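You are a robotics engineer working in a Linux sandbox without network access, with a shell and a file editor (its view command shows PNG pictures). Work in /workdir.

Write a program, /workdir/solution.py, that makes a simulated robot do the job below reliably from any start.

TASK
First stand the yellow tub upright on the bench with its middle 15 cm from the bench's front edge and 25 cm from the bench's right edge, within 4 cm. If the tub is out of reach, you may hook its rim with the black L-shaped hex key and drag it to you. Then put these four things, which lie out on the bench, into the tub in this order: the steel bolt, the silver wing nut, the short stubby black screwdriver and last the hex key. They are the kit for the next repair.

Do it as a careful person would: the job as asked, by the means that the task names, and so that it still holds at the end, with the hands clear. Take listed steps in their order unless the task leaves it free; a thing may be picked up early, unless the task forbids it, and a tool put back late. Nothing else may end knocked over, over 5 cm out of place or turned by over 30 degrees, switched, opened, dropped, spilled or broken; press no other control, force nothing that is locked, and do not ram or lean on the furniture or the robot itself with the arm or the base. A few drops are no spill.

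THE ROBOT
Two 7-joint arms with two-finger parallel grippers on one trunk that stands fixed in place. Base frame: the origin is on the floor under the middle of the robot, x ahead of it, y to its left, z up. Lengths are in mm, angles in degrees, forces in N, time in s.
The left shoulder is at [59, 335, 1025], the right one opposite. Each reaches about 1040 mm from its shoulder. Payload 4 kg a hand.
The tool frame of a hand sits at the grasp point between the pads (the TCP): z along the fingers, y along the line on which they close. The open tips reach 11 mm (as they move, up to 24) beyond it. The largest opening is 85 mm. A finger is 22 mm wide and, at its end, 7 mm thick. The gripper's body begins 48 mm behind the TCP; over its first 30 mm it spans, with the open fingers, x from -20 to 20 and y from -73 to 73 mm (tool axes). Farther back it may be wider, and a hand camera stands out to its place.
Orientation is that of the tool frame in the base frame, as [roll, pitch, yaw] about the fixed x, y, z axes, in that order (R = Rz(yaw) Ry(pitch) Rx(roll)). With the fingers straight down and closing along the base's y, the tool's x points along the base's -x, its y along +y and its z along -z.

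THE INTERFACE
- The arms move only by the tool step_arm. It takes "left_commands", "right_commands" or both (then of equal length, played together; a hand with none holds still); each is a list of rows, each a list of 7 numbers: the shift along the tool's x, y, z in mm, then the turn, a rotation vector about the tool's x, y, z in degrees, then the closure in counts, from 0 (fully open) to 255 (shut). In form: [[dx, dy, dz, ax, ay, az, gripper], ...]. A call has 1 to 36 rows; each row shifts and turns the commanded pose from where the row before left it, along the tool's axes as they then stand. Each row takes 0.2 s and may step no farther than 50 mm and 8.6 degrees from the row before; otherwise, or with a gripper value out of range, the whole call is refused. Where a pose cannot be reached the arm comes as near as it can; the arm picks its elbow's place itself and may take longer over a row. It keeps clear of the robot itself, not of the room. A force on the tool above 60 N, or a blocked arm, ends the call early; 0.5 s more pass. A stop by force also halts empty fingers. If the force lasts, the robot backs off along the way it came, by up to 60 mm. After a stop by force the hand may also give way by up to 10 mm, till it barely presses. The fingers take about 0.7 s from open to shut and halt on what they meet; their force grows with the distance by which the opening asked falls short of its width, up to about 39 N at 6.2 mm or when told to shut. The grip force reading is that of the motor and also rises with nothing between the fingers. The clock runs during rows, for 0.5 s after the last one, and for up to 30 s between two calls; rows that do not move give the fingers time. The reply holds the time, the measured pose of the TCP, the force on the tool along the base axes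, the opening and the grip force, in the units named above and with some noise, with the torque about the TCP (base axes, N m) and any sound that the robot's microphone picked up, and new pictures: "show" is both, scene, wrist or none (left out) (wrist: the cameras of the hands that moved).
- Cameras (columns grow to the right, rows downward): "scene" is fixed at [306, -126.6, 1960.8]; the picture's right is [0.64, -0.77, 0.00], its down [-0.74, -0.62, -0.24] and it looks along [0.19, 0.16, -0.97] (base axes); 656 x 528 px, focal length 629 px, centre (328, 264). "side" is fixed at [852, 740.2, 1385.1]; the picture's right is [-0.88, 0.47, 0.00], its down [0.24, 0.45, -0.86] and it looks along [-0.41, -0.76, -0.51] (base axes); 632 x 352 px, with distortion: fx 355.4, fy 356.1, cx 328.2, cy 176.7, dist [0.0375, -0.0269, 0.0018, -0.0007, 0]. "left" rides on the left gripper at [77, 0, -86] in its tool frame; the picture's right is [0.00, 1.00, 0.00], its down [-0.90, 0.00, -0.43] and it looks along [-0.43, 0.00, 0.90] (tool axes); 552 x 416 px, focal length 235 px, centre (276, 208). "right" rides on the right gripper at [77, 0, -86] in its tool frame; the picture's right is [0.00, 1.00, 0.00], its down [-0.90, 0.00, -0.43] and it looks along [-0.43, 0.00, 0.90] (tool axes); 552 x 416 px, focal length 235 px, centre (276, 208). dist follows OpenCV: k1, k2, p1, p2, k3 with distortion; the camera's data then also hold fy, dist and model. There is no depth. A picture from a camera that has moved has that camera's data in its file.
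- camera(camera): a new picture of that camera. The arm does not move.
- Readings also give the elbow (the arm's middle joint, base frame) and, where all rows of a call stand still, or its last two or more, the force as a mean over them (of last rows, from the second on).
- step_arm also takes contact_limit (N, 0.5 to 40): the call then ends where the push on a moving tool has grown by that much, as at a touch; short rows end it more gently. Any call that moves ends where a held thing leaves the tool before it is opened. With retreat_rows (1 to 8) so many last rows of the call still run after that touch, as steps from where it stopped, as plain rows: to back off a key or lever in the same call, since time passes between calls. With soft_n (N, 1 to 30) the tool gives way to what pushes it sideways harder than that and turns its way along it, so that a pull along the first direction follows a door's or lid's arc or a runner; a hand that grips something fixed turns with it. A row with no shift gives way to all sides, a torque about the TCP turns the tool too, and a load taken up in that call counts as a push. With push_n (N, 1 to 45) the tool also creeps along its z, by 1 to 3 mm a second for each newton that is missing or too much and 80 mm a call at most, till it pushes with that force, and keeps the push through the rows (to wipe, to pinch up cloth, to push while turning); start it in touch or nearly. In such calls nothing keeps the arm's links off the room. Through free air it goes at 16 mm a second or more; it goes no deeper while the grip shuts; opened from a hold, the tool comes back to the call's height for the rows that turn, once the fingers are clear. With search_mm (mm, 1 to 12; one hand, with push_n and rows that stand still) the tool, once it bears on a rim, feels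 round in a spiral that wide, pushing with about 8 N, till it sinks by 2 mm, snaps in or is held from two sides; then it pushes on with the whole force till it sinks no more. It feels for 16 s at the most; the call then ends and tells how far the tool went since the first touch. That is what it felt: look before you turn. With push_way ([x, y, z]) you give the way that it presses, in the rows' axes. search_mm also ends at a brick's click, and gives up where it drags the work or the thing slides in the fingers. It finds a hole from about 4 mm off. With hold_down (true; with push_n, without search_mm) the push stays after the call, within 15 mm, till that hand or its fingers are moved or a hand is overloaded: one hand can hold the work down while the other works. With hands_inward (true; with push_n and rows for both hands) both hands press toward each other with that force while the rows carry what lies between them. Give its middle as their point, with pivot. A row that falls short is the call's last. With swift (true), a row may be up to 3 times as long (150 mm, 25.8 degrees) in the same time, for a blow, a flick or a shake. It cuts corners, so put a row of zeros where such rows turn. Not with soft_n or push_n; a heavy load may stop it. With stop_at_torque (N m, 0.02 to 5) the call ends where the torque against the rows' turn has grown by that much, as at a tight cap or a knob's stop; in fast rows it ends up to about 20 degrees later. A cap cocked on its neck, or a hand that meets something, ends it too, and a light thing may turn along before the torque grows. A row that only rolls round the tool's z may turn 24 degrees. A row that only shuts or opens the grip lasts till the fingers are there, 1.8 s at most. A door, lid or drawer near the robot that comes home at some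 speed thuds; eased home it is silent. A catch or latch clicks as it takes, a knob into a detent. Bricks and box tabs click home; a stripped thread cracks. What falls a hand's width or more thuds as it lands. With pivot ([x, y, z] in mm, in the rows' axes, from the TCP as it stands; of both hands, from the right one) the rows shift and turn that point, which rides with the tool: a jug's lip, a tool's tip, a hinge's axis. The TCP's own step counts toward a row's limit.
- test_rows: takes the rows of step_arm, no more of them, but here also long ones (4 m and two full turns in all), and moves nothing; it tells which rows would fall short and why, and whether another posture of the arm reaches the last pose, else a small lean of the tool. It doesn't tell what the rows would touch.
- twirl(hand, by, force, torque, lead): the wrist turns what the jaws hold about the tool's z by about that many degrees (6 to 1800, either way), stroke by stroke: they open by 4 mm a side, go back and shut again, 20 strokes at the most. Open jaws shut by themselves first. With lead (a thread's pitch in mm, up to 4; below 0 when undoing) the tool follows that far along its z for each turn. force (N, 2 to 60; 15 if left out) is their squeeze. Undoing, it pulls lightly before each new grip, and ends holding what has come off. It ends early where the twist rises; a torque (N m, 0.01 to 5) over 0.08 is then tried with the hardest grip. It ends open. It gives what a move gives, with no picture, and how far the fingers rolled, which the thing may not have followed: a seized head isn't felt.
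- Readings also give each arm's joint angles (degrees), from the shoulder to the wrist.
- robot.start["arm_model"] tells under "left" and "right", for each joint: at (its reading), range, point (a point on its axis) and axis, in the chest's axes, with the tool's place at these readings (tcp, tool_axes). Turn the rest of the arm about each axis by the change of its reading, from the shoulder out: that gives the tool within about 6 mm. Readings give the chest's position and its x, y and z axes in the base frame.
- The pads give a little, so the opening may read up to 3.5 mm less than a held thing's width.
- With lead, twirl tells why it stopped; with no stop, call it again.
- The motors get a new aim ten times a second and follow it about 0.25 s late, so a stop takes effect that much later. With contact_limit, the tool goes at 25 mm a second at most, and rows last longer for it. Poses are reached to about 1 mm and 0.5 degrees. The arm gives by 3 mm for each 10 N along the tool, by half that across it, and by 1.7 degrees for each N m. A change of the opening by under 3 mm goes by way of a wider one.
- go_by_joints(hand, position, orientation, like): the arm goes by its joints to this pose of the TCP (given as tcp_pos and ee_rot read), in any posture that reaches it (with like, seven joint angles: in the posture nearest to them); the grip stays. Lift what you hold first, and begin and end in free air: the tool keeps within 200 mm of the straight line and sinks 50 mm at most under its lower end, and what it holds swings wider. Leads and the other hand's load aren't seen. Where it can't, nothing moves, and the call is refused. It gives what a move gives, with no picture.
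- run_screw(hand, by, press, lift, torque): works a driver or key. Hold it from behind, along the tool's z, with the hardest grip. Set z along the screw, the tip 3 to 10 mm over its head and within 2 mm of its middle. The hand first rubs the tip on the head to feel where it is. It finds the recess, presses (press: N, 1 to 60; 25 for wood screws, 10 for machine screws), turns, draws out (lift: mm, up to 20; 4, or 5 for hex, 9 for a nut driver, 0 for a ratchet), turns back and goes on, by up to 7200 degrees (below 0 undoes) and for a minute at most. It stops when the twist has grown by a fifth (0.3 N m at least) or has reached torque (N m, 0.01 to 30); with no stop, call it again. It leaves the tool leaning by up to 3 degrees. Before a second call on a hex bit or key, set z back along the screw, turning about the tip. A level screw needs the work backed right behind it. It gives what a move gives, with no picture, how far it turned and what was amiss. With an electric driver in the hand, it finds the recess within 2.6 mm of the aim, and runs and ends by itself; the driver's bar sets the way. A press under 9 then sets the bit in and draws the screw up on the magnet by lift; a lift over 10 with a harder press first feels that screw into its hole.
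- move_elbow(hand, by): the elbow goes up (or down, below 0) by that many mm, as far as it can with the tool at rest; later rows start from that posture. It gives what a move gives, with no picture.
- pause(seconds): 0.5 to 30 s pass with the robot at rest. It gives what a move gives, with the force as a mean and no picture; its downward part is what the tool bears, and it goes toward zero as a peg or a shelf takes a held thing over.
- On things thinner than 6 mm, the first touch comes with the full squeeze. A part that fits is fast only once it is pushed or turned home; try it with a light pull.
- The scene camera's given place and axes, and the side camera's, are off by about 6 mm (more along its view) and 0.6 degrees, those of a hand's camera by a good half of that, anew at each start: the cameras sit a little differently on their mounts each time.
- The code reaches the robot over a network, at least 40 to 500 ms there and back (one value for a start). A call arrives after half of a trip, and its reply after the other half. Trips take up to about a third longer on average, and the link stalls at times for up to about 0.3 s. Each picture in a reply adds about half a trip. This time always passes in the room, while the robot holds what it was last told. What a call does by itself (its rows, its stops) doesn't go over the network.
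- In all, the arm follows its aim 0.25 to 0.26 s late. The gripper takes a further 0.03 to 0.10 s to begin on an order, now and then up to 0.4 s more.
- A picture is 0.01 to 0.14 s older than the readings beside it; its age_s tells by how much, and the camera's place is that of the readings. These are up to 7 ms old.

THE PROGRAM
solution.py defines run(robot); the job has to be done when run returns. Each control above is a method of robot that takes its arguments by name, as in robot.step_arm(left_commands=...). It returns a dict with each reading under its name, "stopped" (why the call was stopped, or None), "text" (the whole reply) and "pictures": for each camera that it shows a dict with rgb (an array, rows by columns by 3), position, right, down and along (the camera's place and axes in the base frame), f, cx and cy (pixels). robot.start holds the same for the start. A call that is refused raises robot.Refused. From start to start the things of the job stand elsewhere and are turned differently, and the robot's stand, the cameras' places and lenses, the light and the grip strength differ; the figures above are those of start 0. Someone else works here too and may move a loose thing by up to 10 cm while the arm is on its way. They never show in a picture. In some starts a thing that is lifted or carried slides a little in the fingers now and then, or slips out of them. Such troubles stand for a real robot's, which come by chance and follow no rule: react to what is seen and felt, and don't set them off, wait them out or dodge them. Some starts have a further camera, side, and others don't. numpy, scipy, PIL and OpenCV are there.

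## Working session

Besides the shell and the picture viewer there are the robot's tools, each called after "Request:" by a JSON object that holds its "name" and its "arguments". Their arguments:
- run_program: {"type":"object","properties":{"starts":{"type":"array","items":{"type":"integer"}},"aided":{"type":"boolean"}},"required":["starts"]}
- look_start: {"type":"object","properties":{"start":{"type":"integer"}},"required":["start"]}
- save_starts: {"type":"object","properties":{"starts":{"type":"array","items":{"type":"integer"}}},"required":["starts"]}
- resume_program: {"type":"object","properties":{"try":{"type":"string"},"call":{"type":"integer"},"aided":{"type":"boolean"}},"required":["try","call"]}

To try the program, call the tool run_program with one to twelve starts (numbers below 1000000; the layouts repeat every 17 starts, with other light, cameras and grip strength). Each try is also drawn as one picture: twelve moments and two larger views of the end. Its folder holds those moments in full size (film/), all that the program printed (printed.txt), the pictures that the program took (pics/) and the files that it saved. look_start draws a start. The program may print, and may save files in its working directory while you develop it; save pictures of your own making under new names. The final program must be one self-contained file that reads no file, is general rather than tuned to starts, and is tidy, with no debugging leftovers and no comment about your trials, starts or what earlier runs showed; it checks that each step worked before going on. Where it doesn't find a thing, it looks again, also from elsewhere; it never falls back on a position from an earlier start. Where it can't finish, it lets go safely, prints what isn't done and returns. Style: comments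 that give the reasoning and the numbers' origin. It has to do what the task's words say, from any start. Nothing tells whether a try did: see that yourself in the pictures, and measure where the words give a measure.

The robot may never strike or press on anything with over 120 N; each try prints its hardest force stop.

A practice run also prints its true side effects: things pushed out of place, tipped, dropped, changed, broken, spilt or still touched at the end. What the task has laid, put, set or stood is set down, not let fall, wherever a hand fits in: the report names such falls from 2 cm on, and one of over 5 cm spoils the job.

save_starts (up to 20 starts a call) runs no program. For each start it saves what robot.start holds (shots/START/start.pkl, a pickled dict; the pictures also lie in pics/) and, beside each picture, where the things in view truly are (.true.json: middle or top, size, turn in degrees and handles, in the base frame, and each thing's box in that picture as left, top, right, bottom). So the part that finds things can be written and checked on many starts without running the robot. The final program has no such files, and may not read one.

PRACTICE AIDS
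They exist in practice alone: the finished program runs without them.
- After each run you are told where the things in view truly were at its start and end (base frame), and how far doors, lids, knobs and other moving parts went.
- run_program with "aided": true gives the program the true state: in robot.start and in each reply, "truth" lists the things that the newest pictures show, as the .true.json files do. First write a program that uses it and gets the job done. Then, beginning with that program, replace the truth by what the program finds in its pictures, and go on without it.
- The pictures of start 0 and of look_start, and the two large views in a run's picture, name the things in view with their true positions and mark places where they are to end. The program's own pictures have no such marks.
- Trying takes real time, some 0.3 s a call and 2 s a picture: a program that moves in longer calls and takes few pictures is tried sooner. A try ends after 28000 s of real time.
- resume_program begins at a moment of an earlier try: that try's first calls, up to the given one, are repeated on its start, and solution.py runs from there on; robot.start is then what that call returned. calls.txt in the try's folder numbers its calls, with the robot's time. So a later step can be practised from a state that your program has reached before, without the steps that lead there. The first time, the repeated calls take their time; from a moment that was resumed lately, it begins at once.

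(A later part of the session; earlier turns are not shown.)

```bash
cd /workdir && ls && cat solution.py && cat lib.py && cat show.py
```

```text
lib.py
m2.py
mont.py
pics
runs
shots
show.py
solution.py
start0
summ.py
v
import numpy as np, pickle, time
from scipy.spatial.transform import Rotation as Rot
SH={'left':np.array([59,335,1025.]),'right':np.array([59,-335,1025.])}
Z=800.
def wrap(a): return (a+180)%360-180
def rot(yaw,tilt=0): return Rot.from_euler('ZXY',[yaw,180,tilt],degrees=True)
def unit(a): return np.array([np.cos(np.radians(a)),np.sin(np.radians(a))])
def azim(h,p): return np.degrees(np.arctan2(p[1]-SH[h][1],p[0]-SH[h][0]))
def reach(h,p,yaw=0,tilt=0):
    z=rot(yaw,tilt).apply([0,0,1]); w=np.array(p)-309.5*z-SH[h]; d=np.linalg.norm(w)
    if not 280<d<715: return False
    el=np.arcsin(w[2]/d)-np.arccos((d*d+314.3**2-420.8**2)/(2*d*314.3))
    f=np.array([*(w[:2]/np.linalg.norm(w[:2])*np.cos(el)),np.sin(el)])
    return np.degrees(np.arccos(f@z))<110
def counts(w): return int(np.clip(np.interp(w,[0,11.2,21.1,42.6,64.5,85],[255,220,192,128,64,0]),0,255))
def run(robot):
    r=robot.start; T={}; data=[]; G={'left':0,'right':0}; CMD={}
    def note(label):
        for t in r.get('truth',[]):
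            if t.get('centre') and t['centre'][2]>980: continue
            if t['name'] in T and t.get('centre') and np.linalg.norm(np.subtract(t['centre'],T[t['name']]['centre']))>4 and t['name'] in ('parts tub','bolt','wing nut','stubby screwdriver','large hex key','pencil'): print('    truth moved',t['name'],T[t['name']]['centre'],'->',t['centre'],t.get('yaw'),t.get('tilt'),t.get('foot_top_z'))
            T[t['name']]=t
        for k,p in (r.get('pictures') or {}).items():
            data.append(dict(label=label,cam=k,pic=p,truth=dict(T),width=r.get(k+'_gripper_width'),tcp=r.get(k+'_tcp_pos'),rot=r.get(k+'_ee_rot')))
    note('start')
    def go(h,p,yaw,tilt=0,w=None,mm=40,show=None,label='',hold=2,**k):
        nonlocal r
        if w is not None: G[h]=counts(w)
        g=G[h]
        p=np.array(p,float)
        p0=np.array(r[h+'_tcp_pos']);R0=Rot.from_euler('xyz',r[h+'_ee_rot'],degrees=True)
        if h in CMD: p0,R0=CMD[h]
        x=R0.apply([1,0,0]);y0=np.degrees(np.arctan2(x[1],x[0]));t0=np.degrees(np.arcsin(x[2]))
        rel0=wrap(y0-azim(h,p0)); q7=r[h+'_joint angles'][6]
        if abs(rel0)>120 and rel0*q7*(-1 if h=='left' else 1)<0: rel0-=360*np.sign(rel0)
        y0=azim(h,p0)+rel0; y1=azim(h,p)+wrap(yaw-azim(h,p))
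        n=max(1,int(np.ceil(max(np.linalg.norm(p-p0)/mm,np.hypot(y1-y0,tilt-t0)/7.5))))
        rw=[];R=R0
        for i in range(1,n+1):
            R1=rot(y0+(y1-y0)*i/n,t0+(tilt-t0)*i/n)
            rw.append([*map(float,R.inv().apply((p-p0)/n)),*map(float,(R.inv()*R1).as_rotvec(degrees=True)),g]);R=R1
        if 'contact_limit' not in k: rw+=[[0]*6+[g]]*hold
        while rw:
            kw=dict(k)
            if show and len(rw)<=36: kw['show']=show
            r=robot.step_arm(**{h+'_commands':rw[:36]},**kw); rw=rw[36:]
            if r['stopped']: break
        if r['stopped'] or np.linalg.norm(p-r[h+'_tcp_pos'])>8: CMD.pop(h,None)
        else: CMD[h]=p,rot(y1,tilt)
        extra=[l for l in r['text'].split('\n') if not l.startswith(('time','left_','right_','chest','left joints','right joints','pictures'))]
        print(r['time'],label,h,p.round(),round(yaw),'->',r[h+'_tcp_pos'],'w',r[h+'_gripper_width'],r[h+'_finger_force'],r[h+'_wrist_force'],r.get(h+'_mean force'),[e[:60] if 'changed by as much' in e else e for e in extra])
        note(label)
        return r['stopped']
    def park(h,**k):
        p=r[h+'_tcp_pos']; go(h,[p[0],p[1],max(p[2],960)],azim(h,p),label='up')
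        s=1 if h=='left' else -1
        go(h,[300,s*560,1050],azim(h,[300,s*560]),w=85,label='park',**k)
    def C(n): return np.array(T[n]['centre'][:2])
    try:
        go('left',[420,330,1100],0,show='wrist',label='survey0')
        go('right',[420,-300,1100],0,show='wrist',label='survey0')
        # bench frame from the fixed clutter
        ang=T['pencil']['yaw']+4 if 'pencil' in T else 0
        ang=0 if abs(wrap(ang))<20 else -45
        u,v=unit(ang),unit(ang+90)
        corner=C('fan plug')-306*u-564*v
        B=lambda a,b: corner+a*u+b*v
        goal=B(150,250); print('goal',goal)
        for a,b in [(100,100),(300,150),(300,400),(100,400),(100,650),(300,650)]:
            p=[*B(a,b),1040]; h='right' if p[1]<30 else 'left'
            if a==100 and b==400 and h=='left' or (h=='left' and r['right_tcp_pos'][1]>-400): park('right')
            if h=='right' and r['left_tcp_pos'][1]<400: park('left')
            if reach(h,p): go(h,p,ang,show='wrist',label='survey')
        park('left'); park('right',show='both')
        # tub
        h='right'; c=C('parts tub'); ty=T['parts tub']['yaw']-90
        best=None
        for side in (1,-1):
            for flip in (0,180):
                for tilt in range(0,45,5):
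                    p=c+side*47.5*unit(ty+90); yaw=ty+flip
                    if reach(h,[*p,915],yaw,tilt) and abs(wrap(yaw-azim(h,p)))<110:
                        cost=tilt+np.linalg.norm(p-SH[h][:2])/50
                        if best is None or cost<best[0]: best=cost,side,flip,tilt
        _,side,flip,tilt=best; print('tub grasp',best)
        az=azim(h,c)
        for t in range(0,45,5):
            q=np.array([*c,1060])-rot(az,t).apply([60,0,-86])
            if reach(h,q,az,t): break
        go(h,q,az,t,show='wrist',label='tub look')
        for k in range(3):
            c=C('parts tub'); ty=T['parts tub']['yaw']-90
            p=c+side*47.5*unit(ty+90); yaw=ty+flip
            go(h,[*p,915],yaw,tilt,w=40,show='wrist',label='tub pre')
            if np.linalg.norm(c-C('parts tub'))<4: break
        go(h,[*p,864],yaw,tilt,contact_limit=4,label='tub down')
        go(h,[*p,864],yaw,tilt,w=0,hold=4,label='tub close')
        go(h,[*p,905],yaw,tilt,mm=15,label='tub lift',show='wrist')
        ty2=ang+90
        if abs(wrap(ty2+flip-azim(h,goal)))>90: ty2+=180
        p2=goal+side*47.5*unit(ty2+90)+(12*u if np.linalg.norm(C('bolt')-goal)<120 else 0)
        go(h,[*p2,905],ty2+flip,tilt,mm=25,label='tub carry',show='wrist')
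        go(h,[*p2,855],ty2+flip,tilt,contact_limit=3,label='tub set')
        go(h,r[h+'_tcp_pos'],ty2+flip,tilt,w=30,hold=3,label='tub open')
        go(h,[*p2,940],ty2+flip,tilt,label='tub up')
        az=azim(h,goal)
        go(h,[*(goal-50*unit(az)),990],az,w=85,show='wrist',label='tub check')
        print(T['parts tub'])
        last=h
        for n,gx,gy,w0,tip,slot in [('bolt',-3,0,30,1.5,(52,0,90)),('wing nut',0,0,34,2,(25,0,90)),('stubby screwdriver',17,0,30,9,(-5,3,-20)),('large hex key',10,-17.5,28,1.2,(-5,0,10))]:
          for attempt in range(4):
            c=C(n); tc=C('parts tub')
            h=min(SH,key=lambda h:max(np.linalg.norm(c-SH[h][:2]),np.linalg.norm(tc-SH[h][:2])))
            if h!=last: park(last)
            last=h
            az=azim(h,c)
            p=r[h+'_tcp_pos']; go(h,[p[0],p[1],930],azim(h,p),label='up')
            go(h,[*(c-40*unit(az)),930],az,w=85,show='wrist',label=n+' look')
            for k in range(3):
                c=C(n); y=T[n]['yaw']; p=c+gx*unit(y)+gy*unit(y+90)
                if n=='large hex key':
                    hd=np.array(T[n]['handles'][0][:2]); p=c+gx*unit(y)+np.sign((hd-c)@unit(y+90))*17.5*unit(y+90)
                tc=C('parts tub'); ta=T['parts tub']['yaw']-90
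                opts=[(max(abs(wrap(y+f-azim(h,p))),abs(wrap(ta+slot[2]+f+e-azim(h,tc)))),f,e) for f in (0,180) for e in ((0,180) if n in('bolt','wing nut') else (0,))]
                _,f,e=min(opts)
                go(h,[*p,900],y+f,w=85,show='wrist',label=n+' pre')
                if np.linalg.norm(c-C(n))<3: break
            go(h,[*p,850],y+f,w=w0,show='wrist',label=n+' low')
            go(h,[*p,Z+24+tip],y+f,contact_limit=3,label=n+' down')
            go(h,[*p,Z+24+tip],y+f,w=0,hold=4,label=n+' close')
            if r[h+'_gripper_width']<1.5: continue
            if go(h,[*p,Z+24+tip+85],y+f,mm=20,label=n+' lift',show='wrist'): continue
            q=tc+slot[0]*unit(ta)+slot[1]*unit(ta+90); yy=ta+slot[2]+f+e
            if go(h,[*q,Z+24+tip+85],yy,mm=25,label=n+' carry',show='wrist'): continue
            go(h,[*q,Z+24+tip-2],yy,contact_limit=2,label=n+' set')
            go(h,np.add(r[h+'_tcp_pos'],[0,0,1]),yy,w=r[h+'_gripper_width']+9,hold=3,label=n+' open',show='wrist')
            go(h,[*q,920],yy,label=n+' out')
            az=azim(h,tc)
            go(h,[*(tc-60*unit(az)),980],az,w=85,show='wrist',label=n+' check')
            if np.linalg.norm(C(n)-C('parts tub'))<70: break
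        park(last,show='both')
    finally:
        print('\n'*900)
        pickle.dump(data,open('data.pkl','wb'))
import numpy as np, cv2, json, pickle
def load(path):
    d=json.load(open(path[:-4]+'.json')); d={k:(np.array(v) if isinstance(v,list) else v) for k,v in d.items()}
    d['rgb']=cv2.imread(path)[:,:,::-1].copy(); return d
def proj(c,P):
    q=(np.asarray(P,float)-c['position'])@np.array([c['right'],c['down'],c['along']]).T
    return np.stack([c['f']*q[...,0]/q[...,2]+c['cx'],c['f']*q[...,1]/q[...,2]+c['cy']],-1)
def ray(c,uv):
    uv=np.asarray(uv,float)
    return (uv[...,:1]-c['cx'])/c['f']*c['right']+(uv[...,1:]-c['cy'])/c['f']*c['down']+c['along']
def back(c,uv,z):
    r=ray(c,uv); return c['position']+r*((z-c['position'][2])/r[...,2:])
def ortho(c,ctr,yaw,w,h,z,res):
    a=np.radians(yaw); X,Y=np.meshgrid(np.arange(-w/2,w/2,res),np.arange(-h/2,h/2,res))
    P=np.stack([ctr[0]+X*np.cos(a)+Y*np.sin(a),ctr[1]+X*np.sin(a)-Y*np.cos(a),X*0+z],-1)
    uv=(proj(c,P)-0.5).astype(np.float32)
    return cv2.remap(c['rgb'],uv[...,0],uv[...,1],cv2.INTER_CUBIC)
def grid(im,res,step=10):
    im=im.copy();h,w=im.shape[:2];o=im.copy()
    for k in range(-30,31):
        cv2.line(o,(int(w/2+k*step/res),0),(int(w/2+k*step/res),h),(0,0,255) if k%5 else (255,0,0),1)
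        cv2.line(o,(0,int(h/2+k*step/res)),(w,int(h/2+k*step/res)),(0,0,255) if k%5 else (255,0,0),1)
    return cv2.addWeighted(im,.75,o,.25,0)
def save(p,im): cv2.imwrite(p,im[:,:,::-1] if im.ndim==3 else im)
import sys,pickle,cv2,numpy as np,re
out=sys.argv[1]; n=int(sys.argv[2]); sc=float(sys.argv[3]); pat=sys.argv[4]
ims=[]
for run in sys.argv[5:]:
    for i,d in enumerate(pickle.load(open(run+'/data.pkl','rb'))):
        if re.search(pat,d['label']+' '+d['cam']):
            im=cv2.resize(d['pic']['rgb'][:,:,::-1],None,fx=sc,fy=sc,interpolation=cv2.INTER_AREA)
            cv2.putText(im,f"{run.split('start')[-1]}:{i} {d['label']}",(5,18),0,0.55,(0,0,255),1); ims.append(im)
H=max(i.shape[0] for i in ims);W=max(i.shape[1] for i in ims)
M=np.zeros((H*((len(ims)+n-1)//n),W*n,3),np.uint8)
for k,i in enumerate(ims): M[k//n*H:k//n*H+i.shape[0],k%n*W:k%n*W+i.shape[1]]=i
cv2.imwrite(out,M)
```

```bash
cd /workdir && cat summ.py mont.py m2.py; ls runs shots; ls shots/0 shots/0/pics; python summ.py 0 1 | head -80
```

```text
import json,pickle,glob,sys,os
for s in map(int,sys.argv[1:]):
    d=pickle.load(open(f'shots/{s}/start.pkl','rb'))
    th={}
    for f in glob.glob(f'shots/{s}/pics/*.true.json'):
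        for t in json.load(open(f))['things']:
            th.setdefault(t['name'],t).setdefault('cams',[]).append(f.split('_')[-1].split('.')[0])
    print('==',s,'L',d['left_tcp_pos'],d['left_ee_rot'],'R',d['right_tcp_pos'],d['right_ee_rot'],'chest',d['chest position'])
    for k,p in d['pictures'].items(): print('   cam',k,p['position'],p['along'],p['f'],p['rgb'].shape, p.get('dist'))
    for n,t in th.items():
        print('  ',n,t.get('centre'),t.get('size'),t.get('yaw'),t.get('tilt'),t.get('foot_top_z'),t.get('handles'),t['cams'])
import pickle,sys,cv2,numpy as np
cam=sys.argv[1]; out=sys.argv[2]; ss=list(map(int,sys.argv[3:]))
ims=[]
for s in ss:
    d=pickle.load(open(f'shots/{s}/start.pkl','rb'))
    im=d['pictures'][cam]['rgb'][:,:,::-1].copy()
    cv2.putText(im,str(s),(5,25),0,0.9,(0,0,255),2)
    ims.append(im)
H=max(i.shape[0] for i in ims);W=max(i.shape[1] for i in ims)
n=3 if len(ims)>4 else 2
M=np.zeros((H*((len(ims)+n-1)//n),W*n,3),np.uint8)
for k,i in enumerate(ims): M[k//n*H:k//n*H+i.shape[0],k%n*W:k%n*W+i.shape[1]]=i
cv2.imwrite(out,M)
import sys,cv2,numpy as np,os
out=sys.argv[1]; n=int(sys.argv[2]); sc=float(sys.argv[3]); fs=sys.argv[4:]
ims=[]
for f in fs:
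    im=cv2.imread(f); im=cv2.resize(im,None,fx=sc,fy=sc,interpolation=cv2.INTER_CUBIC if sc>1 else cv2.INTER_AREA)
    cv2.putText(im,os.path.basename(f)[:-4],(5,18),0,0.6,(0,0,255),2); ims.append(im)
H=max(i.shape[0] for i in ims);W=max(i.shape[1] for i in ims)
M=np.zeros((H*((len(ims)+n-1)//n),W*n,3),np.uint8)
for k,i in enumerate(ims): M[k//n*H:k//n*H+i.shape[0],k%n*W:k%n*W+i.shape[1]]=i
cv2.imwrite(out,M)
runs:
003_start16
004_start0
005_start0
006_start0
006_start13
007_start1
007_start2
007_start3
007_start4
007_start5
007_start6

shots:
0
1
10
11
12
13
14
15
16
17
18
19
2
20
21
22
23
24
25
26
27
28
29
3
30
31
32
33
4
5
50
6
67
7
8
84
9
shots/0:
pics
start.pkl

shots/0/pics:
000_left.json
000_left.png
000_left.true.json
000_right.json
000_right.png
000_right.true.json
000_scene.json
000_scene.png
000_scene.true.json
000_side.json
000_side.png
000_side.true.json
== 0 L [428.4, 166.9, 1101.7] [-179.9, 0.1, 180.0] R [318.8, -565.7, 1164.5] [-180.0, 0.0, -180.0] chest [-0.0, -0.1, 1024.8]
   cam scene [ 306.  -126.6 1960.8] [ 0.1851  0.1556 -0.9703] 628.9 (528, 656, 3) None
   cam right [ 242.  -566.  1251.2] [ 0.4299  0.     -0.903 ] 235.4 (416, 552, 3) None
   cam left [ 352.3  167.3 1188.5] [ 4.307e-01 -8.000e-04 -9.024e-01] 235.4 (416, 552, 3) None
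   cam side [ 852.   740.2 1385.1] [-0.406  -0.7607 -0.5066] 355.4 (352, 632, 3) [ 0.0375 -0.0269  0.0018 -0.0007  0.    ]
   parts tub [706.0, -206.0, 835.0] [100.0, 160.0, 70.0] -101.0 0 [800.0, 870.0] [[630.0, -192.0, 834.0]] ['side', 'scene', 'right', 'left']
   bolt [344.0, 210.0, 809.0] [58.0, 20.0, 17.0] -111.0 0 [800.0, 817.0] None ['side', 'scene', 'right', 'left']
   wing nut [595.0, 372.0, 810.0] [38.0, 12.0, 19.0] 156.0 0 [800.0, 819.0] None ['side', 'scene', 'right', 'left']
   stubby screwdriver [344.0, -206.0, 816.0] [95.0, 36.0, 33.0] 133.0 0 [800.0, 833.0] [[362.0, -225.0, 816.0]] ['side', 'scene', 'right', 'left']
   large hex key [479.0, 158.0, 804.0] [114.0, 43.0, 7.0] -4.0 0 [800.0, 807.0] [[466.0, 141.0, 804.0]] ['side', 'scene', 'right', 'left']
   fan plug [616.0, 264.0, 807.0] [13.0, 14.0, 29.0] 11.0 95 [796.0, 818.0] None ['side', 'scene', 'right', 'left']
   fan lock ring [615.0, 275.0, 808.0] None None None None [[615.0, 275.0, 808.0]] ['side', 'scene', 'right', 'left']
   pencil [649.0, -62.0, 804.0] [172.0, 8.0, 8.0] -4.0 0 [800.0, 808.0] None ['side', 'scene', 'right', 'left']
   fan lead [732.0, 68.0, 802.0] None None None None None ['side', 'scene', 'right', 'left']
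== 1 L [348.8, 141.2, 1187.3] [180.0, 0.0, 180.0] R [303.4, -578.5, 1107.5] [-180.0, 0.0, -180.0] chest [-0.2, -0.0, 1024.9]
   cam scene [ 421.5 -239.4 1977.6] [ 0.0852  0.2574 -0.9625] 629.5 (528, 656, 3) None
   cam right [ 226.4 -578.8 1194.2] [ 4.316e-01 -5.000e-04 -9.020e-01] 235.4 (416, 552, 3) None
   cam left [ 271.8  140.7 1274.4] [ 4.316e-01 -8.000e-04 -9.021e-01] 235.4 (416, 552, 3) None
   cam side [ 698.6  842.7 1288.7] [-0.3107 -0.8597 -0.4055] 407.8 (352, 632, 3) [ 0.0375 -0.0269  0.0018 -0.0007  0.    ]
   parts tub [758.0, -255.0, 835.0] [100.0, 160.0, 70.0] 86.0 0 [800.0, 870.0] [[835.0, -261.0, 834.0]] ['side', 'scene', 'right', 'left']
   bolt [483.0, 80.0, 809.0] [58.0, 20.0, 17.0] -100.0 0 [800.0, 817.0] None ['side', 'scene', 'right', 'left']
   wing nut [543.0, 227.0, 810.0] [38.0, 12.0, 19.0] -64.0 0 [800.0, 819.0] None ['side', 'scene', 'right', 'left']
   stubby screwdriver [426.0, -202.0, 816.0] [95.0, 36.0, 33.0] 103.0 0 [800.0, 833.0] [[432.0, -227.0, 816.0]] ['side', 'scene', 'right', 'left']
   large hex key [418.0, 348.0, 804.0] [114.0, 43.0, 7.0] -60.0 0 [800.0, 807.0] [[397.0, 349.0, 804.0]] ['side', 'scene', 'right', 'left']
```

```bash
cd /workdir && python show.py v/a.png 3 1 '^(survey0|survey|park) ' runs/007_start2 && python show.py v/b.png 3 1 '^start ' runs/007_start2 runs/007_start5
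```

```text
(no output)
```

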